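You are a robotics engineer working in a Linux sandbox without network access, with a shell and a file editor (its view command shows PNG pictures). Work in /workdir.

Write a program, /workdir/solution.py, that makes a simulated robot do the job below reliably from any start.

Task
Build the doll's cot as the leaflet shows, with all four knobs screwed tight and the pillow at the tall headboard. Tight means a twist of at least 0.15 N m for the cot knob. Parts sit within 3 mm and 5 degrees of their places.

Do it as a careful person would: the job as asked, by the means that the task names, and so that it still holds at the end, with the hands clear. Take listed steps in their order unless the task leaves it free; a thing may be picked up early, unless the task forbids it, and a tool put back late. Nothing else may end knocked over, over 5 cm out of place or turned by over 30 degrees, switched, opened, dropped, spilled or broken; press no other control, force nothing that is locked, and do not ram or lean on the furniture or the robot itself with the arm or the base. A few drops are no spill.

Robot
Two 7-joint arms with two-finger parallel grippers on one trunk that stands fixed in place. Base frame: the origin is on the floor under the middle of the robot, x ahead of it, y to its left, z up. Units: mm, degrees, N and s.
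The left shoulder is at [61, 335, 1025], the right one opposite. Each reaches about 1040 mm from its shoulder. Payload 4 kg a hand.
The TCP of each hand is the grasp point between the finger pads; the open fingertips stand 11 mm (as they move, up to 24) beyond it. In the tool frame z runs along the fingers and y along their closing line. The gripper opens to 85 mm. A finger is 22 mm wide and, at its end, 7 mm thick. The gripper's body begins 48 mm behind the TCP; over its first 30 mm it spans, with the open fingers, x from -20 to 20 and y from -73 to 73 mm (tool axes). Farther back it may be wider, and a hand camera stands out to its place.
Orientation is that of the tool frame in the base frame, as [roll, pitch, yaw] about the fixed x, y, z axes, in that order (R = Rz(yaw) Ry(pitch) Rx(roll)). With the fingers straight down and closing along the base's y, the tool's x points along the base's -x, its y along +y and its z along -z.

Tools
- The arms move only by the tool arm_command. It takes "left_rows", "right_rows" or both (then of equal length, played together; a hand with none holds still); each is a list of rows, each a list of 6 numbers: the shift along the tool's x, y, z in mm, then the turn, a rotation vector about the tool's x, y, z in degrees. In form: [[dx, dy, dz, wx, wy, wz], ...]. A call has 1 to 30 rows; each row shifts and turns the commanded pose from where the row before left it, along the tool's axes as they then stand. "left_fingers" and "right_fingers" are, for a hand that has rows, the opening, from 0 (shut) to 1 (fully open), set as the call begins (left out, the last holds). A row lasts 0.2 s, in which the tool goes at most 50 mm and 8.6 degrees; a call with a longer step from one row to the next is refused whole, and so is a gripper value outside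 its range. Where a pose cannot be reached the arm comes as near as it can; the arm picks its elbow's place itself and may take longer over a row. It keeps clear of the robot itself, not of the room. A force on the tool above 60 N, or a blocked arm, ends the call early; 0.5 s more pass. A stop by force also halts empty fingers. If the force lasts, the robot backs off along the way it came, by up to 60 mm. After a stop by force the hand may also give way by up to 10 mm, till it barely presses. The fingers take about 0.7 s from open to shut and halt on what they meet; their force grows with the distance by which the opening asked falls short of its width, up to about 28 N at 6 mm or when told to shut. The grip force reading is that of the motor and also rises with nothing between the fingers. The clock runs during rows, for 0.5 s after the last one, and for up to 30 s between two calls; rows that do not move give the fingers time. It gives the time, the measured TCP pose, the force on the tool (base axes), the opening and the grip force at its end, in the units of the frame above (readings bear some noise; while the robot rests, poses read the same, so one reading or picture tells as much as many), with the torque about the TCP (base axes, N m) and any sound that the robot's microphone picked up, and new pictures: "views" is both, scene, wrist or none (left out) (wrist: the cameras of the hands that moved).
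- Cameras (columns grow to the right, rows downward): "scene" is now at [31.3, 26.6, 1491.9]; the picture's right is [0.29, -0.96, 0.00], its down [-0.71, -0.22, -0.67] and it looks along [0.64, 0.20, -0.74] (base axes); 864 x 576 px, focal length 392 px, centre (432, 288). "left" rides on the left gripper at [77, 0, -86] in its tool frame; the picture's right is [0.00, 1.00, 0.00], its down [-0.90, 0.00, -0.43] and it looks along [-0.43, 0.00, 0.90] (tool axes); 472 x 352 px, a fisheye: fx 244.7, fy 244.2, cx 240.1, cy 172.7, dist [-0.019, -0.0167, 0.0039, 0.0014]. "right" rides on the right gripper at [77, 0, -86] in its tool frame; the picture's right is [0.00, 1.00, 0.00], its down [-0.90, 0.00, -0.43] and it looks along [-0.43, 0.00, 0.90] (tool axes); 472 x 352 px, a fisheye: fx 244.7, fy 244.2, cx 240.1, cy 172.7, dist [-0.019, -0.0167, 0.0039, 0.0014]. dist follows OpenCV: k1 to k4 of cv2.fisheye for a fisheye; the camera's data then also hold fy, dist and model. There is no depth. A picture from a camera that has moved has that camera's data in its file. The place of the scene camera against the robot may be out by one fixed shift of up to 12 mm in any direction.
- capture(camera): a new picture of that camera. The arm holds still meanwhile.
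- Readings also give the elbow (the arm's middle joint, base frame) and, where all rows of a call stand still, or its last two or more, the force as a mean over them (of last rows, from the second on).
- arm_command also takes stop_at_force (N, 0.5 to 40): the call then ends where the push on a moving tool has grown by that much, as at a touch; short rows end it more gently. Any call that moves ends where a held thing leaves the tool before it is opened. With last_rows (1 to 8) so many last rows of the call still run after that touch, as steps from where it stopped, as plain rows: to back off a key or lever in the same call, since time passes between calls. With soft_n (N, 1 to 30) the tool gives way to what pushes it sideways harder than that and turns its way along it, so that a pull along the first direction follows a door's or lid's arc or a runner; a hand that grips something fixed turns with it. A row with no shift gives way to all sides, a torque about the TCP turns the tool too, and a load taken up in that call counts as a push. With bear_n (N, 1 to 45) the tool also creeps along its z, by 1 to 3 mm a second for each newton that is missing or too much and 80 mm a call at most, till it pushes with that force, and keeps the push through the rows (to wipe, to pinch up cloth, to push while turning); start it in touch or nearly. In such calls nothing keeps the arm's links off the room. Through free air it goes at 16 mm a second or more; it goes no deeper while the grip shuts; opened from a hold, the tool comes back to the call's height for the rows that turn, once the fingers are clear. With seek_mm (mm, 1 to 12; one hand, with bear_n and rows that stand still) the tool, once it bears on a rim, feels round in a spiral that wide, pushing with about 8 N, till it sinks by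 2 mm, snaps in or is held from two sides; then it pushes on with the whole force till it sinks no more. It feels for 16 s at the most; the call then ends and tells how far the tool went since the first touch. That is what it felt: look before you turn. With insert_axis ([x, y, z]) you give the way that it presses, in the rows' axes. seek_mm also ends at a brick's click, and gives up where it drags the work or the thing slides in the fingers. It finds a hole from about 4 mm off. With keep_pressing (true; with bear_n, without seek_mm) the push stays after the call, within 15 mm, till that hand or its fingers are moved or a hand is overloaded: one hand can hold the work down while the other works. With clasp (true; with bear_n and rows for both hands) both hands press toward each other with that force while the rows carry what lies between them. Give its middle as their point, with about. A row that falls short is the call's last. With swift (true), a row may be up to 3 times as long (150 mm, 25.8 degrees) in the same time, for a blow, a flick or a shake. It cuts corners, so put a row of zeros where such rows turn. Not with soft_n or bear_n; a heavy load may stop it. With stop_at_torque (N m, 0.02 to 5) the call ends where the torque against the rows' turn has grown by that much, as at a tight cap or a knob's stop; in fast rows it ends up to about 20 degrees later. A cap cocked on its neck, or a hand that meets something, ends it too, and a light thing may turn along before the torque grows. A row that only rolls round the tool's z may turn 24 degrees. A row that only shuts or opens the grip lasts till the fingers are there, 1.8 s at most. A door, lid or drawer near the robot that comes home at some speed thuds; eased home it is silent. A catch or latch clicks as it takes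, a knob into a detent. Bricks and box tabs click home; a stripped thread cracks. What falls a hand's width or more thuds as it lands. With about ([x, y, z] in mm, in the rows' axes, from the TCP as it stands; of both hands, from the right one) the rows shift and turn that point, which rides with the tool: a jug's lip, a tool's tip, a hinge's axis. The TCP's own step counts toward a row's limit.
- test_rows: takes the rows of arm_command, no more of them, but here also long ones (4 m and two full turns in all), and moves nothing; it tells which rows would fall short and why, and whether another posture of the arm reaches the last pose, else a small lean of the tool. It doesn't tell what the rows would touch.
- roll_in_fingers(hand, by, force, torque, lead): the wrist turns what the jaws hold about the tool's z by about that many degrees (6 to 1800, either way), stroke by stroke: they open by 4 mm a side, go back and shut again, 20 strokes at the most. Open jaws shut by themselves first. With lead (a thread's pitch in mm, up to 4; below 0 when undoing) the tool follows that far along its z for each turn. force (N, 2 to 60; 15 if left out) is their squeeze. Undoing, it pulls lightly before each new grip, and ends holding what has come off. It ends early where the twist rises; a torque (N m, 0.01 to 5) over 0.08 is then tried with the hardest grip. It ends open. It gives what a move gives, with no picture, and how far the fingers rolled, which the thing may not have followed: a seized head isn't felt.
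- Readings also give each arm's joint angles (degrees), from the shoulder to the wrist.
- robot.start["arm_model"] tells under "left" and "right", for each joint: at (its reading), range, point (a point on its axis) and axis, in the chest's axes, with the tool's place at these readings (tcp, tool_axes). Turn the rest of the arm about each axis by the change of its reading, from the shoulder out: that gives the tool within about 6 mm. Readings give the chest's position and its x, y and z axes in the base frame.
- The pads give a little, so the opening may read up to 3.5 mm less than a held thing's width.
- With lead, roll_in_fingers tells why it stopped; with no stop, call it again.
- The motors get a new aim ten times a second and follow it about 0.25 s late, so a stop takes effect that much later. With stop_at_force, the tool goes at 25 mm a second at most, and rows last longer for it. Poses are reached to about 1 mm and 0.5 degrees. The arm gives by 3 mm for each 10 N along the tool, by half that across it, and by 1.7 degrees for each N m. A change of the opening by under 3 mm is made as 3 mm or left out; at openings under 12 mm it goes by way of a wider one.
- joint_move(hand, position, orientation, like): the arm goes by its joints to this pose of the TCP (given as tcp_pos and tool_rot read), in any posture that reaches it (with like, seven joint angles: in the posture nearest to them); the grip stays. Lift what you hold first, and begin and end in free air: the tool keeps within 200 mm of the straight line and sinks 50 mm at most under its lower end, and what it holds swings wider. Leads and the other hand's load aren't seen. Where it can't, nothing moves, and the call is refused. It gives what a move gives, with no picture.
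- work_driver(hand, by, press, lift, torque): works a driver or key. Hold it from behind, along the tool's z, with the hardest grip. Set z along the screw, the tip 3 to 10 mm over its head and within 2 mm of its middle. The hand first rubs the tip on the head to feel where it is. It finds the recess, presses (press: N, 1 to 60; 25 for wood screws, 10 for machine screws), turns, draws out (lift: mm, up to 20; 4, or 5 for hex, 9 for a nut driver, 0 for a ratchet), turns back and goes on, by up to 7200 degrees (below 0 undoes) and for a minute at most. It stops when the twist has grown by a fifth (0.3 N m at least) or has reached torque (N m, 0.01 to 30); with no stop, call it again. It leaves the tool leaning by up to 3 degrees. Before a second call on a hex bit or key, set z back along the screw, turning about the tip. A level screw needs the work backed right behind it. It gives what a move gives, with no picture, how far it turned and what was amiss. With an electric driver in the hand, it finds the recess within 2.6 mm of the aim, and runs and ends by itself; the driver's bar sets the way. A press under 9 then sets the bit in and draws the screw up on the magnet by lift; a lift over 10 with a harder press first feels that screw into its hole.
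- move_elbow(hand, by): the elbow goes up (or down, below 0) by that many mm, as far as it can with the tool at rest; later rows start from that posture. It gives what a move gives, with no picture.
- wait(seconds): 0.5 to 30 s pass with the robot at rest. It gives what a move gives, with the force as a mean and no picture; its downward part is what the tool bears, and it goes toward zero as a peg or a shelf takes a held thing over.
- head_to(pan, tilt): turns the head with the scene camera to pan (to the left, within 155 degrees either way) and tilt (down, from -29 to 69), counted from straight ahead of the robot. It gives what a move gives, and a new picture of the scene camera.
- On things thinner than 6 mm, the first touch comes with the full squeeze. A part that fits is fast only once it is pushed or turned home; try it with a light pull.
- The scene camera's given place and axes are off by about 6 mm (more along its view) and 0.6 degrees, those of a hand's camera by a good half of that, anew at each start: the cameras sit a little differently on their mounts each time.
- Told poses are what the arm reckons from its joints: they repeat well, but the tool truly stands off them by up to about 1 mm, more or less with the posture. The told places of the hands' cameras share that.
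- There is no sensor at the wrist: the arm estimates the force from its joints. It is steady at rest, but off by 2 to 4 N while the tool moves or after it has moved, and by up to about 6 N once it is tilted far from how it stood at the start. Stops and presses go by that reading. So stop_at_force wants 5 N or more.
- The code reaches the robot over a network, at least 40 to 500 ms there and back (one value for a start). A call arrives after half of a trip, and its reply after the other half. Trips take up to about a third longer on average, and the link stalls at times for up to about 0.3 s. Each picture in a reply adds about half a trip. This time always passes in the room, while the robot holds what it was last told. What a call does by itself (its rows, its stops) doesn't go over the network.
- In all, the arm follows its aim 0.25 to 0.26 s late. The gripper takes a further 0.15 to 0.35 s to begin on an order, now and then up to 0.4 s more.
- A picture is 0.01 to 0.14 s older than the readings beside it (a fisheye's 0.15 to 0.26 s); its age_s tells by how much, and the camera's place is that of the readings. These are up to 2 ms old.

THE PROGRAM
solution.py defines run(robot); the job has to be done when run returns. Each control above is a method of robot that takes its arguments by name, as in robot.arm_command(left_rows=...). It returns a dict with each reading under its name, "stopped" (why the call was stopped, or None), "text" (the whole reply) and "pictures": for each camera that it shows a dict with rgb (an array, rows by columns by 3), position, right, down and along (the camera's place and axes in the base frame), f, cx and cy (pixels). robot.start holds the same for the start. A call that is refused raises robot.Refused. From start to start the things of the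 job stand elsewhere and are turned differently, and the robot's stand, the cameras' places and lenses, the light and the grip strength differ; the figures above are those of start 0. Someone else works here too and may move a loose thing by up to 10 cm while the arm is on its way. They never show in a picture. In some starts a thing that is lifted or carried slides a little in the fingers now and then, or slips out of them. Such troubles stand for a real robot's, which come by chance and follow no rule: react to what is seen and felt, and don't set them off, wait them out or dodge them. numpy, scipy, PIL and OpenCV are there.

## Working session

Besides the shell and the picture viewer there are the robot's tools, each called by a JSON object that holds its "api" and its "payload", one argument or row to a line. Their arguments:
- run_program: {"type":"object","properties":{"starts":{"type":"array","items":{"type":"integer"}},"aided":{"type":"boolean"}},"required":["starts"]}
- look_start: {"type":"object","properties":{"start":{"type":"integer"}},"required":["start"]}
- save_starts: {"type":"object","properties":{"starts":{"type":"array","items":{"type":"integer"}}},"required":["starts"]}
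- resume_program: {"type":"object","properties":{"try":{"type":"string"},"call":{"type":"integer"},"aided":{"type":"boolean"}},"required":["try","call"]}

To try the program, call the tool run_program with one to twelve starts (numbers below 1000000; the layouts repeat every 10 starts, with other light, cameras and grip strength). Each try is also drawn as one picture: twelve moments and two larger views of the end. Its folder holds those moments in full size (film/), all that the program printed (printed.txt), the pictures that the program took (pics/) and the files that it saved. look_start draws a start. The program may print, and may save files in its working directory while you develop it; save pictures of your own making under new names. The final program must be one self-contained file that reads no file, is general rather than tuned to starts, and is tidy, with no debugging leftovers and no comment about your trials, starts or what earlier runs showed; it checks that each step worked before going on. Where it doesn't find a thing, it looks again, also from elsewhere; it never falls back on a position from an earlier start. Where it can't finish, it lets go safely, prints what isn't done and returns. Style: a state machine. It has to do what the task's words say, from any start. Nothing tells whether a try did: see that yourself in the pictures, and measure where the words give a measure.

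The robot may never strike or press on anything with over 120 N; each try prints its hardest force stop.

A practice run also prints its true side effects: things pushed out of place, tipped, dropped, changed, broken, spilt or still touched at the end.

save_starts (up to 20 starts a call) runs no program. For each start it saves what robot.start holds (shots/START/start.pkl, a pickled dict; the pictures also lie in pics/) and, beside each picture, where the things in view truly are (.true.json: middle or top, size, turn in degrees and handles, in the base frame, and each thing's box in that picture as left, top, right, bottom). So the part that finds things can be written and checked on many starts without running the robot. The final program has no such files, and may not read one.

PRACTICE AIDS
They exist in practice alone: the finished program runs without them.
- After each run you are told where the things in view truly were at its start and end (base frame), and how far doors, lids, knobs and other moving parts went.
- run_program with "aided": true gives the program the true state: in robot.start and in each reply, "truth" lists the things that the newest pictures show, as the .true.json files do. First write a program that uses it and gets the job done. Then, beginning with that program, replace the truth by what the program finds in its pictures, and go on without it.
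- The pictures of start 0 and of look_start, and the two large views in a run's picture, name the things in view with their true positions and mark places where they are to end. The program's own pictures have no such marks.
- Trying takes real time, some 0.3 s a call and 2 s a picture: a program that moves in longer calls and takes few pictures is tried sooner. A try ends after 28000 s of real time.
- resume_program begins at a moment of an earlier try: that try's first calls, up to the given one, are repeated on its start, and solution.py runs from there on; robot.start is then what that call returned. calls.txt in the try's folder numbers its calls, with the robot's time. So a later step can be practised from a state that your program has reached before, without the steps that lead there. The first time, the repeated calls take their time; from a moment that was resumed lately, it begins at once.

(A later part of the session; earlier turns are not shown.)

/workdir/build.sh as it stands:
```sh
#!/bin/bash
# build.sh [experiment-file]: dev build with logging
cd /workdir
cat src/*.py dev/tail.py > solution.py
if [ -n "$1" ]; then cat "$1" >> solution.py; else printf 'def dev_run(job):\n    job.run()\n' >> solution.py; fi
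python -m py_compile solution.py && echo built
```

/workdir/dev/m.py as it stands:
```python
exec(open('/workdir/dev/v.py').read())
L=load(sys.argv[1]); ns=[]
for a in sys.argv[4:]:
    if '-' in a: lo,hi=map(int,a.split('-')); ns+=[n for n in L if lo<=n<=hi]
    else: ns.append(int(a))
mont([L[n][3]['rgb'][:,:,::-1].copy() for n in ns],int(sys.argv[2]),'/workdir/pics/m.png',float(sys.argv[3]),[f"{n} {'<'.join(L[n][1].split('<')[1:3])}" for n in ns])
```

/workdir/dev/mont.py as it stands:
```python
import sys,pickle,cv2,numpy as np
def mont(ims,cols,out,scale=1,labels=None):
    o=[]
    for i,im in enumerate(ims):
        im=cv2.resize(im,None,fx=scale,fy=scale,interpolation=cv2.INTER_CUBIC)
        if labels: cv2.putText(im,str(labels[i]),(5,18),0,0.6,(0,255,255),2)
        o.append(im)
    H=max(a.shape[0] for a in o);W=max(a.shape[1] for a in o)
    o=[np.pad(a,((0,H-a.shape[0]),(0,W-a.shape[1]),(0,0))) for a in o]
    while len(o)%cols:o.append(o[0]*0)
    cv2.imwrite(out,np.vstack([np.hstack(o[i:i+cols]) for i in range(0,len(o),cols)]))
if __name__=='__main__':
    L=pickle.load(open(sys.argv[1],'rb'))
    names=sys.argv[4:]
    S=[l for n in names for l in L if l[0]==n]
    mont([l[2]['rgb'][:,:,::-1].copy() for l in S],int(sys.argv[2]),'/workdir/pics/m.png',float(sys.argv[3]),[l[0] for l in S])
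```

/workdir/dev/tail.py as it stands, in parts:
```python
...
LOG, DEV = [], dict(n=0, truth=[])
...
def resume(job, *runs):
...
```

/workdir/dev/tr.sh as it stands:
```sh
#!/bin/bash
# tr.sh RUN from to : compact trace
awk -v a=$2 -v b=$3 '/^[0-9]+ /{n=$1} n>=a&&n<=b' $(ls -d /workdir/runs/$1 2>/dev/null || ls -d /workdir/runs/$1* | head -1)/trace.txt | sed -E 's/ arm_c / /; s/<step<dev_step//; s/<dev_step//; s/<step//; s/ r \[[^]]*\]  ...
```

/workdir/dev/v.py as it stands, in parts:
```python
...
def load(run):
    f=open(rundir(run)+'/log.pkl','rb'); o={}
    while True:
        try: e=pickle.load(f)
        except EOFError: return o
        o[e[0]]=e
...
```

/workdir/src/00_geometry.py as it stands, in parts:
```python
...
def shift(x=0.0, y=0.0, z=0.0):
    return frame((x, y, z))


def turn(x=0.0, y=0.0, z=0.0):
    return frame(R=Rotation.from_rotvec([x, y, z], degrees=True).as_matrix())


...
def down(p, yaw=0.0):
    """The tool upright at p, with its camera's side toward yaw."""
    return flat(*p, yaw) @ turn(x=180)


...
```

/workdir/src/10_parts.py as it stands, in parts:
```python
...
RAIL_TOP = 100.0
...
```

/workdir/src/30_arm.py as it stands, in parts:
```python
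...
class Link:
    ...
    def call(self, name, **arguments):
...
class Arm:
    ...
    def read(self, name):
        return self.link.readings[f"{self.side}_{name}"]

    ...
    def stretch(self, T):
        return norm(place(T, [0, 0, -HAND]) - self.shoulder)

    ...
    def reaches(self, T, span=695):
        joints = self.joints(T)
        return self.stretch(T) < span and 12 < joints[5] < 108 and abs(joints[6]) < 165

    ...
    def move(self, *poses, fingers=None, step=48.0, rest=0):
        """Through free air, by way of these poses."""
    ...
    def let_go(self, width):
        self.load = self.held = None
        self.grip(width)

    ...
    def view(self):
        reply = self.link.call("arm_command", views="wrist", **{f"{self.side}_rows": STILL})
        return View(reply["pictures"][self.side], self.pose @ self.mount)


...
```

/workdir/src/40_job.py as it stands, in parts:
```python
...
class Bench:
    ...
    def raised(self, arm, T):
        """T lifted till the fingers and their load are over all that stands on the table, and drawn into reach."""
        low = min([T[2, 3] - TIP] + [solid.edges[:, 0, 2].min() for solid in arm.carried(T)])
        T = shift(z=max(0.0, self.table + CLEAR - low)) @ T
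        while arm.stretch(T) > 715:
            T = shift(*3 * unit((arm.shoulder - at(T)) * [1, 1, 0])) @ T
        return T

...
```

View /workdir/pics/m.png

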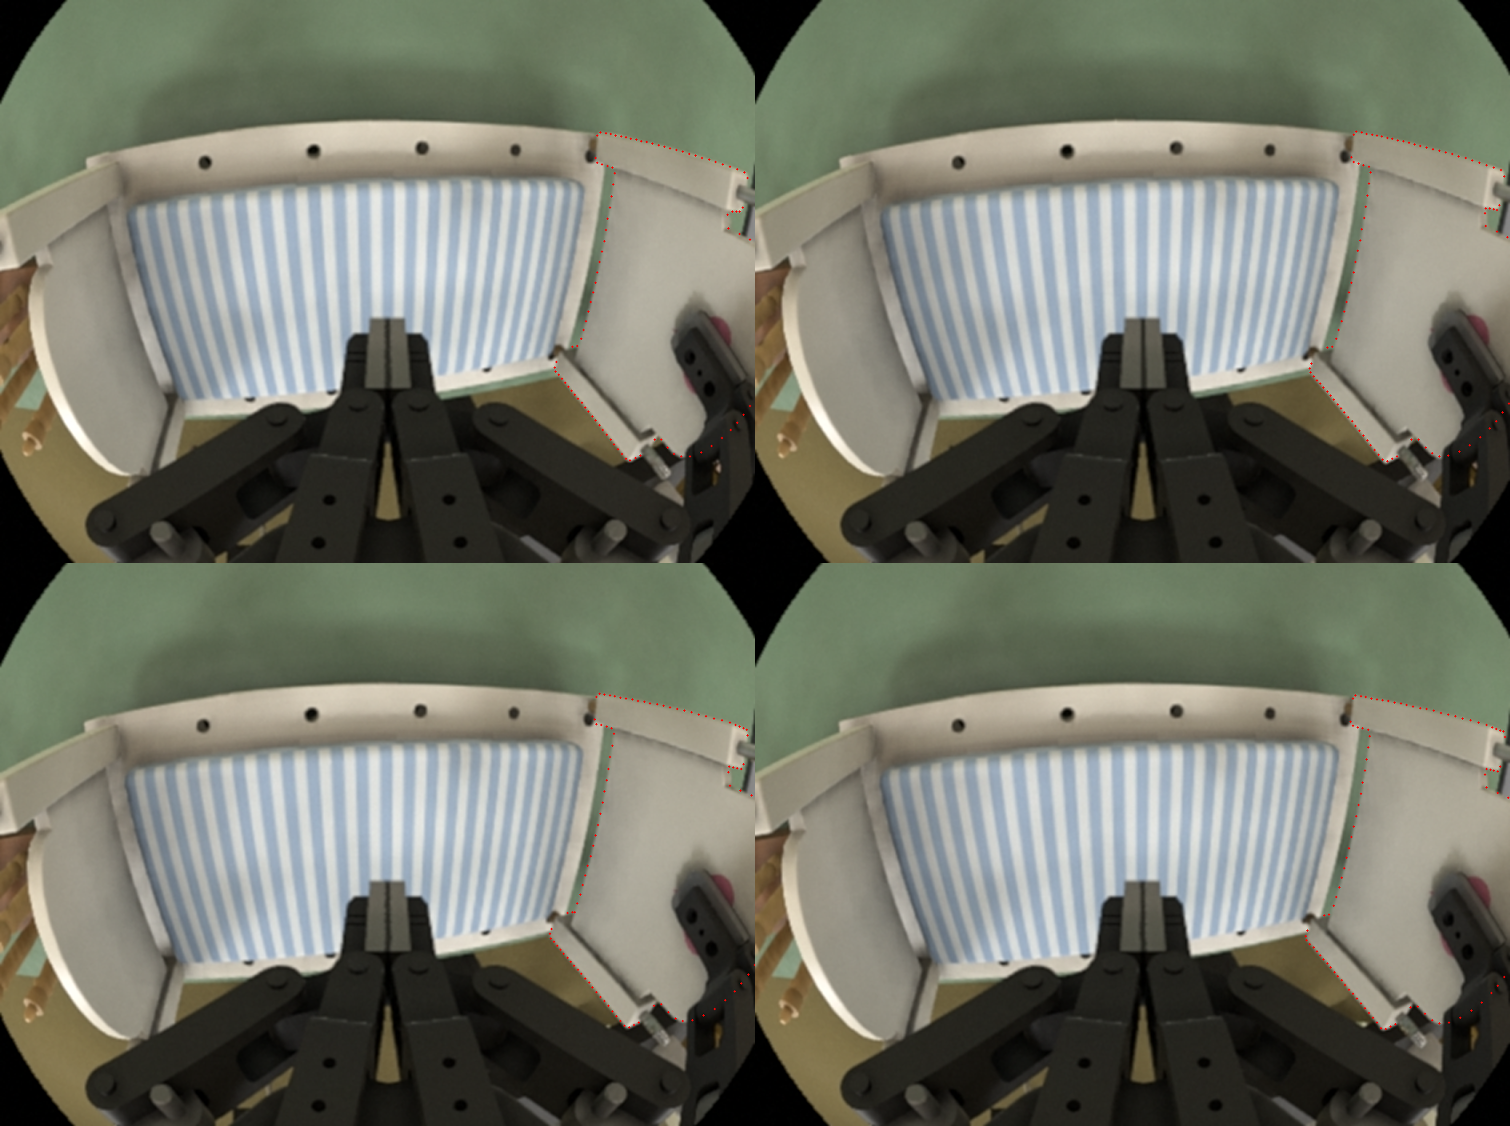

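```bash
cd /workdir && grep -n "== \|TROUBLE" runs/036_start46/trace.txt | tail -22 | cut -c1-150; dev/tr.sh 036_start46 425 462 230 | grep -v "move<settle" | sed -E 's/ j \[[^]]*\]//; s/spin\([^)]*\)@[-0-9.]+\/0 ?//g; s/(knob|pill)\([^)]*\)@[-0-9.]+\/0 ?//g' | head -90
```

```text
531:  ## == fetch_spindle
549:  ## == set_spindle
571:  ## == fetch_spindle
586:  ## == set_spindle
608:  ## == fetch_spindle
621:  ## == set_spindle
644:  ## == fetch_rail
657:  ## == set_rail
852:  ## TROUBLE set_rail the cot does not stay where it was seen
853:  ## == recover
857:  ## == set_rail
988:  ## TROUBLE set_rail the cot does not stay where it was seen
989:  ## == recover
993:  ## == set_rail
1183:  ## TROUBLE set_rail the rail does not go into its place
1184:  ## == recover
1188:  ## == set_rail
1383:  ## TROUBLE set_rail the rail does not go into its place
1384:  ## == recover
1388:  ## == set_rail
1582:  ## TROUBLE set_rail the rail does not go into its place
1583:  ## == give_up
425 839.4 l move<plug<set_rail  p [684.0, 265.9, 906.7] F [0.1, 0.2, -0.4] op 16.0 43.6  
429 845.8 l slide<feel<plug<set_rail {'stop_at_force': 8} p [685.1, 266.4, 901.7] F [-0.9, -0.6, 1.8] op 16.0 44.0 stopped in row 10 (left hand): the force on the tool changed by as much as was ask
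  ## high [ 0.8  0.6 19.9] [-0.9, -0.6, 1.8]
430 852.7 l shake<plug<set_rail  p [683.7, 266.5, 899.0] F [0.2, 0.3, 0.9] op 16.0 43.9  
431 855.8 l slide<feel<plug<set_rail {'stop_at_force': 9} p [684.9, 266.3, 890.6] F [-0.8, 0.7, 1.9] op 16.0 43.5 stopped in row 12 (left hand): the force on the tool changed by as much as was aske
  ## high [0.6 0.5 8.8] [-0.8, 0.7, 1.9]
432 862.7 l shake<plug<set_rail  p [683.6, 265.7, 889.2] F [-0.7, -0.3, 2.8] op 16.0 43.8  
433 864.9 l slide<feel<plug<set_rail {'stop_at_force': 10} p [684.7, 266.0, 889.2] F [-0.7, 0.4, 1.6] op 16.0 44.5 stopped in row 7 (left hand): the force on the tool changed by as much as was aske
  ## high [0.4 0.2 7.4] [-0.7, 0.4, 1.6]
434 871.7 l shake<plug<set_rail  p [684.5, 266.3, 889.1] F [0.8, 1.0, 4.9] op 16.0 43.8  
435 874.4 l slide<feel<plug<set_rail {'stop_at_force': 12} p [687.4, 265.9, 889.2] F [-1.0, -0.1, 2.1] op 16.0 43.3 stopped in row 10 (left hand): the force on the tool changed by as much as was as
  ## high [3.1 0.1 7.4] [-1.0, -0.1, 2.1]
436 881.3 l shake<plug<set_rail  p [687.5, 265.4, 889.1] F [-1.4, -0.6, 4.2] op 16.0 43.8  
437 884.1 l slide<feel<plug<set_rail {'stop_at_force': 14} p [690.5, 265.6, 889.0] F [-2.4, -0.3, 3.4] op 16.0 44.3 stopped in row 10 (left hand): the force on the tool changed by as much as was as
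  ## high [ 6.2 -0.2  7.2] [-2.4, -0.3, 3.4]
438 885.6 l move<plug<set_rail  p [690.9, 266.3, 913.7] F [-0.1, 0.2, -0.4] op 16.0 43.4  
439 886.6 l move<travel<hover<plug<set_rail  p [684.0, 273.1, 925.1] F [0.0, 0.0, -0.6] op 16.0 44.3  
440 887.7 l view<hover<plug<set_rail {'views': 'wrist'} p [684.1, 272.6, 925.2] F [0.1, 0.0, -0.3] op 16.0 43.6  
     truth base(619,264,764)@-89.0/0 head(621,142,828)@-89.0/0 foot(627,365,829)@107.0/8 spin(547,330,815)@-87.0/9 spin(552,288,814)@-89.0/1 spin(553,19
     fit cot s=0.45 at [618.03 253.99 771.84] yaw 90.94 d [-10.73   0.3    0.     0.     0.    -0.14]
441 891.7 l move<travel<look<find_cot<check_cot<hover<plug  p [614.3, 264.9, 1067.6] F [0.9, 1.0, -0.2] op 16.0 44.4  
442 892.7 l view<look<find_cot<check_cot<hover<plug<set_rail {'views': 'wrist'} p [614.3, 264.8, 1067.4] F [0.9, 1.1, -0.2] op 16.0 44.4  
     truth base(619,264,764)@-89.0/0 head(621,142,828)@-89.0/0 foot(627,365,829)@107.0/8 spin(547,330,815)@-87.0/9 spin(552,288,814)@-89.0/1 spin(553,19
     fit cot s=0.37 at [619.73 234.56 771.84] yaw 90.87 d [-0.16  9.4   0.    0.    0.    0.87]
     fit cot s=0.37 at [619.73 234.55 771.84] yaw 90.87 d [-0.16  0.4   0.    0.    0.    0.87]
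     fit cot s=0.31 at [616.18 243.83 771.84] yaw 93.21 d [ 9.11 -5.04  0.    0.    0.    3.21]
     fit cot s=0.32 at [619.59 244.36 771.84] yaw 90.85 d [-2.36  9.55  0.    0.    0.    0.85]
     fit cot s=0.32 at [619.59 244.34 771.84] yaw 90.85 d [-2.38  0.55  0.    0.    0.    0.85]
     fit cot s=0.32 at [616.27 243.81 771.84] yaw 93.23 d [-2.91 -5.14  0.    0.    0.    3.23]
     fit cot s=0.56 at [619.26 265.22 771.84] yaw 90.99 d [6.5  9.87 0.   0.   0.   0.99]
     fit cot s=0.56 at [619.26 265.22 771.84] yaw 90.99 d [6.5  0.87 0.   0.   0.   0.99]
     fit cot s=0.56 at [619.26 265.22 771.84] yaw 90.99 d [ 6.5  -8.13  0.    0.    0.    0.99]
     fit cot s=0.56 at [619.26 265.22 771.84] yaw 90.99 d [-5.5   9.87  0.    0.    0.    0.99]
     fit cot s=0.56 at [619.26 265.22 771.84] yaw 90.99 d [-5.5   0.87  0.    0.    0.    0.99]
     fit cot s=0.56 at [619.26 265.22 771.84] yaw 90.99 d [-5.5  -8.13  0.    0.    0.    0.99]
     fit cot s=0.16 at [624.1  282.62 771.84] yaw 86.93 d [-0.1   5.03  0.    0.    0.   -3.07]
     fit cot s=0.31 at [618.98 282.25 771.84] yaw 90.92 d [-0.47  1.15  0.    0.    0.    0.92]
     fit cot s=0.31 at [618.98 282.25 771.84] yaw 90.92 d [-0.47 -7.85  0.    0.    0.    0.92]
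     fit cot s=0.56 at [619.26 265.22 771.84] yaw 90.99 d [ 0.48 -1.14  0.    0.    0.   -0.09]
443 897.7 l move<travel<hover<plug<set_rail  p [684.8, 273.0, 925.1] F [-0.2, 0.2, 0.0] op 16.0 44.2  
444 898.7 l view<hover<plug<set_rail {'views': 'wrist'} p [684.8, 273.2, 924.6] F [0.0, 0.1, -0.8] op 16.0 43.6  
     truth base(619,264,764)@-89.0/0 head(621,142,828)@-89.0/0 foot(627,365,829)@107.0/8 spin(547,330,815)@-87.0/9 spin(552,288,814)@-89.0/1 spin(553,19
     fit cot s=0.44 at [618.12 254.13 771.84] yaw 90.96 d [-11.07   1.34   0.     0.     0.    -0.03]
445 902.8 l move<travel<look<find_cot<check_cot<hover<plug  p [615.5, 264.4, 1066.7] F [0.7, 0.1, -0.1] op 16.0 43.4  
446 903.8 l view<look<find_cot<check_cot<hover<plug<set_rail {'views': 'wrist'} p [615.6, 264.4, 1067.7] F [0.4, 0.8, -0.1] op 16.0 43.7  
     truth base(619,264,764)@-89.0/0 head(621,142,828)@-89.0/0 foot(627,365,829)@107.0/8 spin(547,330,815)@-87.0/9 spin(552,288,814)@-89.0/1 spin(553,19
     fit cot s=0.37 at [619.96 234.2  771.84] yaw 90.88 d [ 6.98 10.31  0.    0.    0.    0.88]
     fit cot s=0.37 at [619.95 234.2  771.84] yaw 90.88 d [6.98 1.31 0.   0.   0.   0.88]
     fit cot s=0.37 at [619.96 234.19 771.84] yaw 90.88 d [ 6.97 -7.69  0.    0.    0.    0.88]
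     fit cot s=0.31 at [619.78 244.36 771.84] yaw 90.93 d [ 5.14 10.49  0.    0.    0.    0.93]
     fit cot s=0.37 at [619.96 234.19 771.84] yaw 90.88 d [-5.03  1.31  0.    0.    0.    0.88]
     fit cot s=0.32 at [616.05 243.97 771.84] yaw 93.45 d [ 4.75 -3.79  0.    0.    0.    3.45]
     fit cot s=0.31 at [619.78 244.36 771.84] yaw 90.93 d [-6.85 10.49  0.    0.    0.    0.93]
     fit cot s=0.31 at [619.77 244.36 771.84] yaw 90.93 d [-6.85  1.49  0.    0.    0.    0.93]
     fit cot s=0.27 at [619.08 244.55 771.84] yaw 90.57 d [-6.67 -6.82  0.    0.    0.    0.57]
     fit cot s=0.54 at [619.4  265.18 771.84] yaw 90.98 d [ 1.96 10.86  0.    0.    0.    0.98]
     fit cot s=0.54 at [619.4  265.18 771.84] yaw 90.98 d [1.96 1.86 0.   0.   0.   0.98]
     fit cot s=0.54 at [619.4  265.18 771.84] yaw 90.98 d [ 1.96 -7.14  0.    0.    0.    0.98]
     fit cot s=0.54 at [619.41 265.18 771.84] yaw 90.98 d [-10.03  10.86   0.     0.     0.     0.98]
     fit cot s=0.54 at [619.4  265.18 771.84] yaw 90.98 d [-10.04   1.86   0.     0.     0.     0.98]
     fit cot s=0.54 at [619.4  265.18 771.84] yaw 90.98 d [-10.04  -7.14   0.     0.     0.     0.98]
     fit cot s=0.54 at [619.4  265.18 771.84] yaw 90.98 d [-0.04 -0.14  0.    0.    0.   -0.01]
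447 908.3 l move<travel<look<find_cot<check_cot<hover<plug  p [618.1, 269.6, 1067.3] F [0.6, 0.0, 0.6] op 16.0 43.8  
448 909.3 l view<look<find_cot<check_cot<hover<plug<set_rail {'views': 'wrist'} p [618.1, 269.5, 1067.4] F [0.6, 0.1, 0.4] op 16.0 43.7  
     truth base(619,264,764)@-89.0/0 head(621,142,828)@-89.0/0 foot(627,365,829)@107.0/8 spin(547,330,815)@-87.0/9 spin(552,288,814)@-89.0/1 spin(553,19
     fit cot s=0.27 at [619.72 257.72 771.84] yaw 90.79 d [30.5   8.55  0.    0.    0.    0.79]
     fit cot s=0.19 at [619.93 244.05 771.84] yaw 90.74 d [16.83 -0.66  0.    0.    0.    0.74]
     fit cot s=0.27 at [620.48 210.83 771.84] yaw 90.95 d [-16.39 -10.21   0.     0.     0.     0.95]
     fit cot s=0.26 at [619.67 257.64 771.84] yaw 90.71 d [18.42  8.59  0.    0.    0.    0.71]
     fit cot s=0.26 at [619.67 257.62 771.84] yaw 90.71 d [18.4  -0.41  0.    0.    0.    0.71]
     fit cot s=0.26 at [619.72 257.06 771.84] yaw 90.68 d [17.85 -9.45  0.    0.    0.    0.68]
     fit cot s=0.55 at [619.25 264.69 771.84] yaw 91.28 d [13.47  9.01  0.    0.    0.    1.28]
     fit cot s=0.55 at [619.25 264.69 771.84] yaw 91.28 d [13.47  0.01  0.    0.    0.    1.28]
     fit cot s=0.55 at [619.25 264.69 771.84] yaw 91.28 d [13.47 -8.99  0.    0.    0.    1.28]
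     fit cot s=0.55 at [619.25 264.69 771.84] yaw 91.28 d [1.47 9.01 0.   0.   0.   1.28]
     fit cot s=0.55 at [619.25 264.69 771.84] yaw 91.28 d [1.47 0.01 0.   0.   0.   1.28]
     fit cot s=0.55 at [619.25 264.69 771.84] yaw 91.28 d [ 1.47 -8.99  0.    0.    0.    1.28]
     fit cot s=0.55 at [619.26 264.69 771.84] yaw 91.28 d [-10.53   9.01   0.     0.     0.     1.28]
     fit cot s=0.55 at [619.25 264.69 771.84] yaw 91.28 d [-10.53   0.01   0.     0.     0.     1.28]
     fit cot s=0.55 at [619.25 264.69 771.84] yaw 91.28 d [-10.53  -8.99   0.     0.     0.     1.28]
     fit cot s=0.55 at [619.25 264.69 771.84] yaw 91.28 d [-0.53  0.02  0.    0.    0.    0.29]
449 916.0 l move<travel<hover<plug<set_rail  p [685.2, 272.9, 924.6] F [0.2, 0.2, -0.7] op 16.0 44.1  
450 917.1 l view<hover<plug<set_rail {'views': 'wrist'} p [685.2, 273.0, 925.0] F [0.5, 0.3, -0.6] op 16.0 43.8  
     truth base(619,264,764)@-89.0/0 head(621,142,828)@-89.0/0 foot(627,365,829)@107.0/8 spin(547,330,815)@-87.0/9 spin(552,288,814)@-89.0/1 spin(553,19
     fit cot s=0.53 at [617.04 254.16 771.84] yaw 89.02 d [-10.48   2.45   0.     0.     0.    -2.27]
451 921.1 l move<travel<look<find_cot<check_cot<hover<plug  p [615.7, 264.0, 1067.6] F [-0.2, -0.1, -0.8] op 16.0 43.8  
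452 922.1 l view<look<find_cot<check_cot<hover<plug<set_rail {'views': 'wrist'} p [615.7, 264.0, 1067.2] F [0.0, 0.5, -0.9] op 16.0 43.8  
     truth base(619,264,764)@-89.0/0 head(621,142,828)@-89.0/0 foot(627,365,829)@107.0/8 spin(547,330,815)@-87.0/9 spin(552,288,814)@-89.0/1 spin(553,19
     fit cot s=0.29 at [619.56 234.32 771.84] yaw 90.82 d [ 1.63 10.69  0.    0.    0.    0.82]
     fit cot s=0.27 at [619.49 234.3  771.84] yaw 90.81 d [1.61 1.77 0.   0.   0.   0.81]
```

```bash
cd /workdir && grep -n "truth" runs/036_start46/trace.txt | grep -o "^[0-9]*:\|foot([^)]*)@[-0-9./]*" | paste - - | uniq -f1 | head -20; grep -n "^[0-9]* .*view" runs/036_start46/trace.txt | awk -F'[: ]' '{printf "%s:%s ", $1,$2}' | cut -c1-700; echo; cat runs/036_start46/printed.txt | head -20
```

```text
5:	foot(809,-13,748)@-162.0/90
199:	foot(640,-24,900)@90.0/49
210:	foot(640,-23,900)@90.0/50
218:	foot(657,291,851)@-178.0/0
224:	foot(657,292,832)@-178.0/0
240:	foot(657,284,820)@-178.0/0
262:	foot(616,386,820)@91.0/0
294:	foot(616,387,820)@91.0/0
693:	foot(621,384,826)@93.0/5
699:	foot(621,385,826)@93.0/5
724:	foot(627,365,829)@107.0/8
1002:	foot(627,366,829)@107.0/8
1029:	foot(628,364,829)@108.0/9
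1034:	foot(628,364,829)@108.0/8
1061:	foot(629,361,829)@108.0/10
1068:	foot(628,362,829)@107.0/10
1095:	foot(629,360,830)@107.0/11
1124:	foot(629,359,830)@108.0/12
1131:	foot(629,362,829)@106.0/11
1155:	foot(631,357,830)@106.0/14
4:3 8:6 13:8 16:10 19:12 37:16 40:18 43:20 59:22 63:25 98:28 102:31 120:45 124:48 140:60 144:63 165:80 169:83 189:99 198:105 209:113 217:117 223:120 239:130 250:137 261:146 282:149 293:156 309:169 318:175 326:179 334:184 355:199 368:208 378:215 384:218 400:228 409:234 415:237 432:248 441:254 447:257 464:268 477:278 483:281 500:292 510:299 516:302 533:313 551:328 557:331 573:341 588:353 593:355 610:366 623:376 629:379 647:391 659:400 665:403 692:421 698:424 723:440 727:442 746:444 750:446 769:448 788:450 792:452 811:454 830:456 834:458 859:463 863:465 882:467 901:469 905:471 924:473 928:475 947:477 966:479 970:481 995:486 1001:489 1028:507 1033:509 1060:527 1067:531 1094:549 1100:552 1123:566

[458 940.5] TROUBLE set_rail the cot does not stay where it was seen
[481 1004.4] TROUBLE set_rail the cot does not stay where it was seen
[601 1343.2] TROUBLE set_rail the rail does not go into its place
[726 1684.6] TROUBLE set_rail the rail does not go into its place
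[850 2026.7] TROUBLE set_rail the rail does not go into its place
END ['rails (2)', 'knobs (4)', 'pillow (1)']
```

```bash
cd /workdir && dev/tr.sh 036_start46 399 424 250 | grep -v "move<settle" | sed -E 's/ j \[[^]]*\]//; s/(knob|pill)\([^)]*\)@[-0-9.]+\/0 ?//g' | head -60; python dev/m.py 036_start46 2 1.5 400 403 421 424
```

```text
399 771.3 l move<travel<hover<plug<set_rail  p [685.2, 273.2, 927.1] F [0.3, -0.1, 0.2] op 16.0 44.0  
400 772.3 l view<hover<plug<set_rail {'views': 'wrist'} p [685.6, 273.7, 925.7] F [0.8, 0.2, -0.3] op 16.0 44.1  
     truth base(619,265,764)@-89.0/0 head(622,143,828)@-89.0/0 foot(616,387,820)@91.0/0 spin(552,335,814)@-88.0/0 spin(554,239,814)@-88.0/0 spin(683,338,814)@-89.0/0 spin(686,242,814)@-89.0/0 spin(553,287,814)@-89.0/0 spin(555,191,814)@-89.0/0 spin(6
     fit cot s=0.91 at [618.92 264.81 771.84] yaw 91.36 d [-0.22  0.4   0.    0.    0.   -0.05]
402 777.3 l slide<feel<plug<set_rail {'stop_at_force': 7} p [685.1, 273.5, 905.0] F [-1.0, -0.2, 1.2] op 16.0 43.9 stopped in row 13 (left hand): the force on the tool changed by as much as was asked; the commanded po
  ## rail slid -0.7
403 778.3 l view<plug<set_rail {'views': 'wrist'} p [685.1, 273.3, 905.0] F [-1.0, -0.2, 1.0] op 16.0 43.6  
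     truth base(619,265,764)@-89.0/0 head(622,143,828)@-89.0/0 foot(616,387,820)@91.0/0 spin(552,335,814)@-88.0/0 spin(554,239,814)@-88.0/0 spin(683,338,814)@-89.0/0 spin(686,242,814)@-89.0/0 spin(553,287,814)@-89.0/0 spin(555,191,814)@-89.0/0 spin(6
     fit rail s=0.89 at [684.91 273.69 887.34] yaw -88.53 d [-0.64 -0.08  0.   -0.    0.   -0.04]
  ## rail in hand [-0.64 -0.08  0.   -0.    0.   -0.04] 0.89
     fit cot s=0.88 at [619.13 264.73 771.84] yaw 91.36 d [-0.09 -0.2   0.    0.    0.    0.  ]
404 780.0 l move<plug<set_rail  p [685.0, 267.1, 908.9] F [-0.2, 1.5, -0.1] op 16.0 44.0  
410 790.3 l slide<feel<plug<set_rail {'stop_at_force': 8} p [686.1, 265.9, 890.7] F [-0.4, 0.9, 1.4] op 16.0 43.8 stopped in row 17 (left hand): the force on the tool changed by as much as was asked; the commanded pos
  ## high [ 0.8 -0.   8.7] [-0.4, 0.9, 1.4]
411 797.1 l shake<plug<set_rail  p [685.4, 265.3, 889.8] F [0.5, 0.8, 4.1] op 16.0 43.7  
412 799.4 l slide<feel<plug<set_rail {'stop_at_force': 9} p [685.9, 265.4, 889.8] F [0.7, 0.1, 2.0] op 16.0 44.2 stopped in row 8 (left hand): the force on the tool changed by as much as was asked; the commanded pose 
  ## high [ 0.6 -0.5  7.8] [0.7, 0.1, 2.0]
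413 806.3 l shake<plug<set_rail  p [685.4, 265.5, 889.7] F [0.5, -0.1, 5.0] op 16.0 43.6  
414 808.8 l slide<feel<plug<set_rail {'stop_at_force': 10} p [686.0, 265.7, 889.7] F [-0.8, 0.3, 1.5] op 16.0 43.7 stopped in row 8 (left hand): the force on the tool changed by as much as was asked; the commanded pos
  ## high [ 0.7 -0.2  7.7] [-0.8, 0.3, 1.5]
415 815.6 l shake<plug<set_rail  p [685.4, 265.3, 889.8] F [-0.4, 0.7, 4.6] op 16.0 44.4  
416 818.3 l slide<feel<plug<set_rail {'stop_at_force': 12} p [688.4, 265.7, 889.6] F [-1.5, 1.2, 3.1] op 16.0 44.0 stopped in row 10 (left hand): the force on the tool changed by as much as was asked; the commanded po
  ## high [ 3.1 -0.2  7.6] [-1.5, 1.2, 3.1]
417 825.1 l shake<plug<set_rail  p [689.3, 266.1, 889.7] F [-1.8, 0.8, 6.1] op 16.0 43.9  
418 828.2 l slide<feel<plug<set_rail {'stop_at_force': 14} p [691.8, 266.8, 888.9] F [-2.1, 0.6, 2.6] op 16.0 43.8 stopped in row 11 (left hand): the force on the tool changed by as much as was asked; the commanded po
  ## high [6.5 0.9 6.9] [-2.1, 0.6, 2.6]
419 829.6 l move<plug<set_rail  p [692.8, 266.6, 914.4] F [0.2, 0.4, -0.3] op 16.0 44.1  
420 830.8 l move<travel<hover<plug<set_rail  p [684.9, 273.1, 924.5] F [1.0, -0.3, 0.6] op 16.0 44.0  
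421 831.8 l view<hover<plug<set_rail {'views': 'wrist'} p [685.0, 272.8, 925.0] F [1.0, 0.1, 0.7] op 16.0 43.7  
     truth base(619,264,764)@-89.0/0 head(622,142,828)@-89.0/0 foot(621,384,826)@93.0/5 spin(551,335,814)@-88.0/0 spin(554,239,814)@-88.0/0 spin(683,338,814)@-89.0/0 spin(686,242,814)@-90.0/0 spin(553,287,814)@-89.0/0 spin(555,191,814)@-89.0/1 spin(6
     fit cot s=0.75 at [618.58 263.89 771.84] yaw 91.30 d [-0.82  0.57  0.    0.    0.   -0.07]
423 836.6 l slide<feel<plug<set_rail {'stop_at_force': 7} p [684.7, 271.2, 904.8] F [0.9, 1.0, 2.5] op 16.0 43.7 stopped in row 13 (left hand): the force on the tool changed by as much as was asked; the commanded pose
  ## rail slid -0.2
424 837.7 l view<plug<set_rail {'views': 'wrist'} p [684.6, 271.6, 905.2] F [1.5, 0.3, 2.2] op 16.0 43.4  
     truth base(619,264,764)@-89.0/0 head(622,142,828)@-89.0/0 foot(621,385,826)@93.0/5 spin(552,335,814)@-88.0/0 spin(554,239,814)@-88.0/0 spin(683,338,814)@-89.0/0 spin(686,242,814)@-90.0/0 spin(553,287,814)@-89.0/0 spin(555,191,814)@-89.0/0 spin(6
     fit rail s=0.85 at [684.46 271.87 887.74] yaw -89.16 d [ 0.18  0.05  0.   -0.   -0.   -0.03]
  ## rail in hand [ 0.18  0.05  0.   -0.   -0.   -0.03] 0.85
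     fit cot s=0.77 at [618.13 264.72 771.84] yaw 91.08 d [ 0.83  0.43  0.    0.    0.   -0.22]
```

View /workdir/pics/m.png

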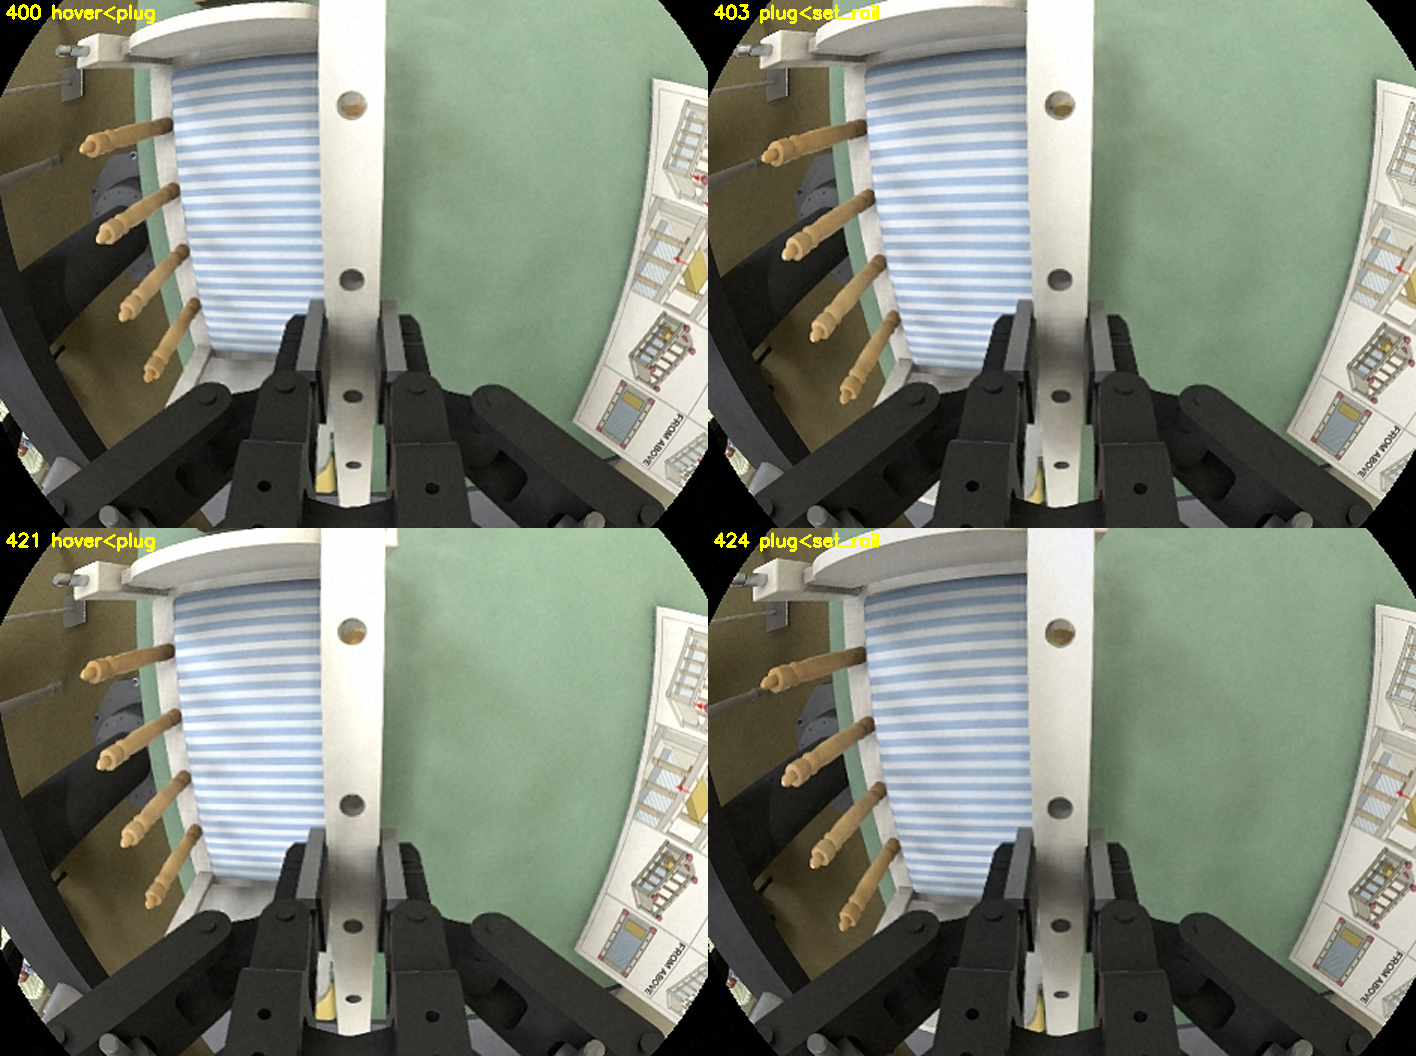

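```bash
cd /workdir && for d in runs/035_* runs/036_*; do echo -n "$(basename $d): "; awk '/== set_rail/{f=1; printf " | "} /## == /&&!/set_rail/{f=0} f&&/## high/{ match($0,/\[[^]]*\]/); s=substr($0,RSTART+1,RLENGTH-2); split(s,a," "); printf "%s,%s,%s  ", a[1],a[2],a[3]} f&&/in hand/{printf "* "}' $d/trace.txt | cut -c1-250; echo; done | grep "|"; grep -E "^4(09|1[0-9]) " runs/036_start46/trace.txt | sed -E 's/<step<dev_step//; s/stopped in row.*asked;//' | cut -c1-330
```

```text
035_start31:  | * 0.6,-0.1,25.1  0.2,0.1,17.4  -0.7,0.3,2.5  -0.3,-0.4,2.5  -0.5,0.1,2.4  * 0.2,0.4,19.7  -0.1,-0.,11.6  0.4,-0.3,8.8  2.4,-0.9,8.9  6.4,-1.5,8.9  * -0.3,0.1,8.5  -0.1,-0.3,0.5   | * 0.2,0.3,15.5  -0.6,0.4,0.4  
035_start32:  | * 0.1,-1.2,19.1  0.2,-0.7,7.7  -0.3,0.,-0.   | * -0.,0.5,0.1  
035_start34:  | * 0.3,0.6,15.7  -0.,0.5,0.7   | * 0.,-0.2,22.9  -0.9,-0.1,15.4  -0.6,0.4,0.4  
035_start35:  | * 0.5,0.2,15.6  -0.3,0.4,0.5   | * 0.2,0.,15.4  0.2,0.3,0.6  
035_start36:  | * 0.6,0.1,15.3  -0.7,-0.,0.4   | * -0.,0.4,15.3  -0.3,0.3,0.3  
035_start37:  | * -0.2,0.1,15.4  -0.4,0.2,0.5   | * 0.1,-0.1,15.6  0.,0.4,0.6  
035_start39:  | * 0.1,0.1,15.4  -0.6,0.5,0.5   | * -0.7,0.6,15.5  -0.5,0.4,0.7  
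036_start41:  | * 0.3,0.1,22.9  0.1,0.2,19.  0.1,-0.5,7.4  0.2,-0.7,7.2  1.5,-1.1,7.1  * 0.3,-0.1,23.1  -0.2,-0.2,19.  -0.5,-0.2,11.3  0.1,-1.,11.3  0.6,-2.1,11.1  * 0.4,-0.2,14.6  0.1,0.2,7.8  -0.2,0.2,-0.1   | * 0.4,-0.3,23.1  0.2,0.5,15.4  0.3,-0.1,8.8  -0.2,1
036_start42:  | * 0.2,-0.4,22.8  -0.1,0.1,15.4  -0.2,0.3,0.5   | * -0.3,0.4,15.2  -0.1,-0.2,0.3  
036_start43:  | * 0.5,-0.2,15.6  0.1,0.,0.6   | * -0.1,0.3,7.6  -0.6,-0.,0.1  
036_start44:  | * 0.1,-0.1,15.5  -0.3,0.1,0.6   | * -0.4,-0.2,15.2  -0.5,-0.1,0.3  
036_start46:  | * 0.8,-0.,8.7  0.6,-0.5,7.8  0.7,-0.2,7.7  3.1,-0.2,7.6  6.5,0.9,6.9  * 0.8,0.6,19.9  0.6,0.5,8.8  0.4,0.2,7.4  3.1,0.1,7.4  6.2,-0.2,7.2   |  | * 0.3,-0.5,24.3  0.4,-0.,23.8  -0.1,-0.7,23.8  0.6,-0.9,23.9  1.3,-0.3,23.7  * 0.6,-0.3,23.5  0.8,-0.7
036_start55:  | * 0.2,0.,15.6  -0.4,0.4,0.6   | * 0.1,-0.,8.8  -0.7,0.2,7.4  0.2,0.1,7.5  -0.1,-0.,6.8  -1.3,0.3,5.  * 0.8,-0.1,8.2  0.4,-0.2,0.5  
036_start58:  | * -0.,0.,15.3  -0.,0.2,0.4   | * -0.8,0.2,15.5  -0.5,0.4,0.5  
409 786.0 l arm_c move<settle<plug<set_rail  p [686.0, 265.5, 907.7] r [-179.7, 0.1, 91.5] F [-1.1, 1.2, 0.4] M [-0.14, -0.31, -0.14] op 16.0 43.6 j [13, 51, 19, 54, -15, 78, -89]  
410 790.3 l arm_c slide<feel<plug<set_rail {'stop_at_force': 8} p [686.1, 265.9, 890.7] r [-179.8, 0.8, 91.4] F [-0.4, 0.9, 1.4] M [-0.19, -0.16, -0.19] op 16.0 43.8 j [13, 52, 18, 56, -16, 75, -88]  the commanded pose now lies on the row's line, as far along as the tool got 
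411 797.1 l arm_c shake<plug<set_rail  p [685.4, 265.3, 889.8] r [-179.6, 0.4, 91.3] F [0.5, 0.8, 4.1] M [-0.13, -0.09, -0.09] op 16.0 43.7 j [13, 52, 18, 55, -15, 75, -89]  
412 799.4 l arm_c slide<feel<plug<set_rail {'stop_at_force': 9} p [685.9, 265.4, 889.8] r [-179.5, 0.3, 91.3] F [0.7, 0.1, 2.0] M [0.12, -0.06, -0.05] op 16.0 44.2 j [13, 52, 18, 55, -15, 75, -89]  the commanded pose now lies on the row's line, as far along as the tool got 
413 806.3 l arm_c shake<plug<set_rail  p [685.4, 265.5, 889.7] r [-179.6, 0.4, 91.4] F [0.5, -0.1, 5.0] M [0.12, -0.2, -0.11] op 16.0 43.6 j [13, 52, 18, 55, -15, 75, -89]  
414 808.8 l arm_c slide<feel<plug<set_rail {'stop_at_force': 10} p [686.0, 265.7, 889.7] r [-179.7, 0.5, 91.4] F [-0.8, 0.3, 1.5] M [0.07, -0.13, -0.17] op 16.0 43.7 j [13, 52, 18, 55, -15, 75, -89]  the commanded pose now lies on the row's line, as far along as the tool got 
415 815.6 l arm_c shake<plug<set_rail  p [685.4, 265.3, 889.8] r [-179.9, 0.4, 91.4] F [-0.4, 0.7, 4.6] M [-0.07, -0.18, -0.01] op 16.0 44.4 j [13, 52, 18, 56, -15, 75, -89]  
416 818.3 l arm_c slide<feel<plug<set_rail {'stop_at_force': 12} p [688.4, 265.7, 889.6] r [179.3, 0.2, 91.5] F [-1.5, 1.2, 3.1] M [-0.18, -0.18, -0.07] op 16.0 44.0 j [13, 51, 19, 56, -15, 74, -89]  the commanded pose now lies on the row's line, as far along as the tool got 
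417 825.1 l arm_c shake<plug<set_rail  p [689.3, 266.1, 889.7] r [179.4, 0.2, 91.3] F [-1.8, 0.8, 6.1] M [0.18, -0.27, -0.06] op 16.0 43.9 j [13, 52, 19, 56, -15, 74, -89]  
418 828.2 l arm_c slide<feel<plug<set_rail {'stop_at_force': 14} p [691.8, 266.8, 888.9] r [178.6, -0.2, 91.7] F [-2.1, 0.6, 2.6] M [0.41, -0.17, 0.0] op 16.0 43.8 j [14, 52, 19, 56, -15, 73, -89]  the commanded pose now lies on the row's line, as far along as the tool got 
419 829.6 l arm_c move<plug<set_rail  p [692.8, 266.6, 914.4] r [178.4, 0.0, 91.6] F [0.2, 0.4, -0.3] M [0.01, -0.28, -0.09] op 16.0 44.1 j [13, 50, 19, 54, -15, 76, -89]  
```

```bash
cd /workdir && cat > dev/e6.py <<'E'
def dev_run(job):
    DEV['loud']=1
    resume(job,'036_start46')
    arm=job.left
    arm.link.call('capture',camera='scene')
    arm.view()
    arm.let_go(40)
    arm.move(shift(z=30)@arm.pose)
    for x in (-60,10,75):
        arm.move(job.cot@down((x-35,-66,RAIL_TOP+45),0),fingers=85); arm.view()
    arm.move(shift(z=60)@arm.pose)
    for x in (-50,50):
        T=job.cot@shift(x,-66,90)@turn(x=50)@down((-55,0,70),0)
        print(arm.reaches(T,720),arm.stretch(T))
        arm.move(job.raised(arm,T),T); arm.view()
E
./build.sh dev/e6.py
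```

```text
built
```

{"api": "resume_program", "payload": {
  "try": "036_start46",
  "call": 412,
  "aided": true
}}

```text
start 46: the program ran to its end; ended at 815 s after 12 calls; force stops 0; side effects: none; picture: runs/037_start46/film.png
truly, at the start (base frame, mm): cot base middle [779.0, 288.0, 764.0], turned 2.0 degrees; cot headboard middle [736.0, 548.0, 748.0], turned 168.0 degrees; cot footboard middle [809.0, -13.0, 748.0], turned -162.0 degrees; cot spindle middle [580.0, 565.0, 798.0], turned -90.0 degrees; cot spindle middle [580.0, 525.0, 798.0], turned -90.0 degrees; cot spindle middle [580.0, 485.0, 798.0], turned -90.0 degrees; cot spindle middle [580.0, 445.0, 798.0], turned -90.0 degrees; cot spindle middle [620.0, 565.0, 798.0], turned -90.0 degrees; cot spindle middle [620.0, 525.0, 798.0], turned -90.0 degrees; cot spindle middle [620.0, 485.0, 798.0], turned -90.0 degrees; cot spindle middle [620.0, 445.0, 798.0], turned -90.0 degrees; cot rail middle [533.0, 266.0, 747.0], turned -91.0 degrees; cot rail middle [599.0, 286.0, 747.0], turned -82.0 degrees; cot pillow middle [644.0, -87.0, 751.0], turned -179.0 degrees; cot knob middle [616.0, 0.0, 754.0], turned -24.0 degrees; cot knob middle [542.0, 33.0, 754.0], turned -62.0 degrees
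truly, at the end (base frame, mm): cot base middle [619.0, 264.0, 764.0], turned -89.0 degrees; cot headboard middle [622.0, 142.0, 828.0], turned -89.0 degrees; cot footboard middle [616.0, 386.0, 820.0], turned 91.0 degrees; cot spindle middle [551.0, 335.0, 814.0], turned -88.0 degrees; cot spindle middle [553.0, 239.0, 814.0], turned -88.0 degrees; cot spindle middle [683.0, 338.0, 814.0], turned -89.0 degrees; cot spindle middle [687.0, 242.0, 814.0], turned -89.0 degrees; cot spindle middle [553.0, 287.0, 814.0], turned -89.0 degrees; cot spindle middle [555.0, 191.0, 814.0], turned -89.0 degrees; cot spindle middle [685.0, 290.0, 814.0], turned -88.0 degrees; cot spindle middle [687.0, 194.0, 814.0], turned -89.0 degrees; cot rail middle [685.0, 266.0, 872.0], turned 91.0 degrees; cot rail middle [583.0, 742.0, 747.0], turned 90.0 degrees; cot pillow middle [644.0, -87.0, 751.0], turned -179.0 degrees; cot knob middle [616.0, 0.0, 754.0], turned -24.0 degrees; cot knob middle [542.0, 33.0, 754.0], turned -62.0 degrees
restored state of call 398
036_start46 412 set_rail 0.37
False 935.8661390936218
Traceback (most recent call last):
  File "solution.py", line 1512, in run
    dev_run(job)
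    ~~~~~~~^^^^^
  File "solution.py", line 1543, in dev_run
    arm.move(job.raised(arm,T),T); arm.view()
    ~~~~~~~~^^^^^^^^^^^^^^^^^^^^^
  File "solution.py", line 593, in move
    raise Trouble(f"the {self.side} hand did not get there")
<run_path>.Trouble: the left hand did not get there
END ['rails (2)', 'knobs (4)', 'pillow (1)']
```

```bash
cd /workdir && dev/tr.sh 037_start46 413 430 330 | sed -E 's/ j \[[^]]*\]//; s/(knob|pill)\([^)]*\)@[-0-9.]+\/0 ?//g' | head -20; python - <<'E'
exec(open('/workdir/dev/v.py').read())
L=load('037_start46'); print(list(L))
ns=[n for n in L if L[n][2]=='left']
mont([L[n][3]['rgb'][:,:,::-1].copy() for n in ns],2,'/workdir/pics/m.png',1.7,[str(n) for n in ns])
E
```

```text
413 799.4 s captu   p [686.2, 265.3, 889.6] F [0.7, 0.1, 2.0] op 16.0 44.0  {'taken': ''}
     truth base(619,264,764)@-89.0/0 head(622,142,829)@-89.0/0 foot(616,386,820)@91.0/0 spin(551,335,814)@-88.0/0 spin(553,239,814)@-88.0/0 spin(683,338,814)@-89.0/1 spin(687,241,814)@-89.0/2 spin(553,287,814)@-89.0/0 spin(555,191,814)@-89.0/0 spin(685,290,814)@-88.0/0 spin(687,194,814)@-89.0/0 rail(686,265,872)@91.0/3 rail(583,
414 801.0 l view {'views': 'wrist'} p [686.2, 265.3, 889.6] F [1.0, -0.2, 1.5] op 16.0 43.8  
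     truth base(619,264,764)@-89.0/0 head(622,142,829)@-89.0/0 foot(616,386,820)@91.0/0 spin(551,335,814)@-88.0/0 spin(553,239,814)@-88.0/0 spin(683,338,814)@-89.0/1 spin(687,241,814)@-89.0/2 spin(553,287,814)@-89.0/0 spin(555,191,814)@-89.0/0 spin(685,290,814)@-88.0/0 spin(687,194,814)@-89.0/0 rail(686,265,872)@91.0/3 rail(583,
415 802.5 l grip<let_go {'fingers': 0.47058823529411764} p [684.9, 265.1, 888.7] F [1.0, 0.1, 1.1] op 39.6 0.1  
416 803.5 l move  p [685.5, 266.0, 919.2] F [1.3, 0.6, 0.4] op 39.6 0.1  
417 804.8 l move {'fingers': 1.0} p [687.8, 171.4, 917.2] F [1.5, 1.6, -0.1] op 85.2 0.1  
418 805.8 l view {'views': 'wrist'} p [687.4, 171.0, 916.8] F [0.8, 0.6, 0.2] op 85.2 0.0  
     truth base(619,264,764)@-89.0/0 head(622,142,828)@-89.0/0 foot(616,386,820)@91.0/0 spin(551,335,814)@-88.0/0 spin(553,239,814)@-88.0/0 spin(683,338,814)@-89.0/0 spin(687,242,814)@-89.0/2 spin(553,287,814)@-89.0/0 spin(555,191,814)@-89.0/0 spin(685,290,814)@-88.0/0 spin(687,194,814)@-89.0/0 rail(685,266,872)@91.0/6 rail(583,
419 807.5 l move {'fingers': 1.0} p [685.7, 242.1, 916.7] F [0.0, 0.7, 0.4] op 85.2 0.0  
420 808.5 l view {'views': 'wrist'} p [685.7, 242.0, 916.7] F [0.1, 0.6, 0.5] op 85.2 0.1  
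     truth base(619,264,764)@-89.0/0 head(622,142,828)@-89.0/0 foot(616,386,820)@91.0/0 spin(551,335,814)@-88.0/0 spin(553,239,814)@-88.0/0 spin(683,338,814)@-89.0/0 spin(687,242,814)@-89.0/2 spin(553,287,814)@-89.0/0 spin(555,191,814)@-89.0/0 spin(685,290,814)@-88.0/0 spin(687,194,814)@-89.0/0 rail(685,266,872)@91.0/6 rail(583,
421 809.9 l move {'fingers': 1.0} p [685.3, 305.4, 917.4] F [-0.6, -0.4, -0.1] op 85.2 0.0  
422 810.9 l view {'views': 'wrist'} p [685.5, 306.3, 917.1] F [-0.2, -0.4, 0.2] op 85.2 0.0  
     truth base(619,264,764)@-89.0/0 head(622,142,828)@-89.0/0 foot(616,386,820)@91.0/0 spin(551,335,814)@-88.0/0 spin(553,239,814)@-88.0/0 spin(683,338,814)@-89.0/0 spin(687,242,814)@-89.0/2 spin(553,287,814)@-89.0/0 spin(555,191,814)@-89.0/0 spin(685,290,814)@-88.0/0 spin(687,194,814)@-89.0/0 rail(685,266,872)@91.0/6 rail(583,
423 812.3 l move  p [684.7, 306.6, 976.6] F [0.2, -0.3, -1.0] op 85.2 0.0  
424 814.5 l move  p [589.8, 255.5, 953.0] F [0.2, 1.0, 0.9] op 85.2 0.0  {'left hand out of reach, approached as far as the arm can': 'row 4 (row 4: joint 6 at its end (1 is at the shoulder); short by 17.0 mm and 5.0 degrees)'}
[413, 414, 418, 420, 422]
```

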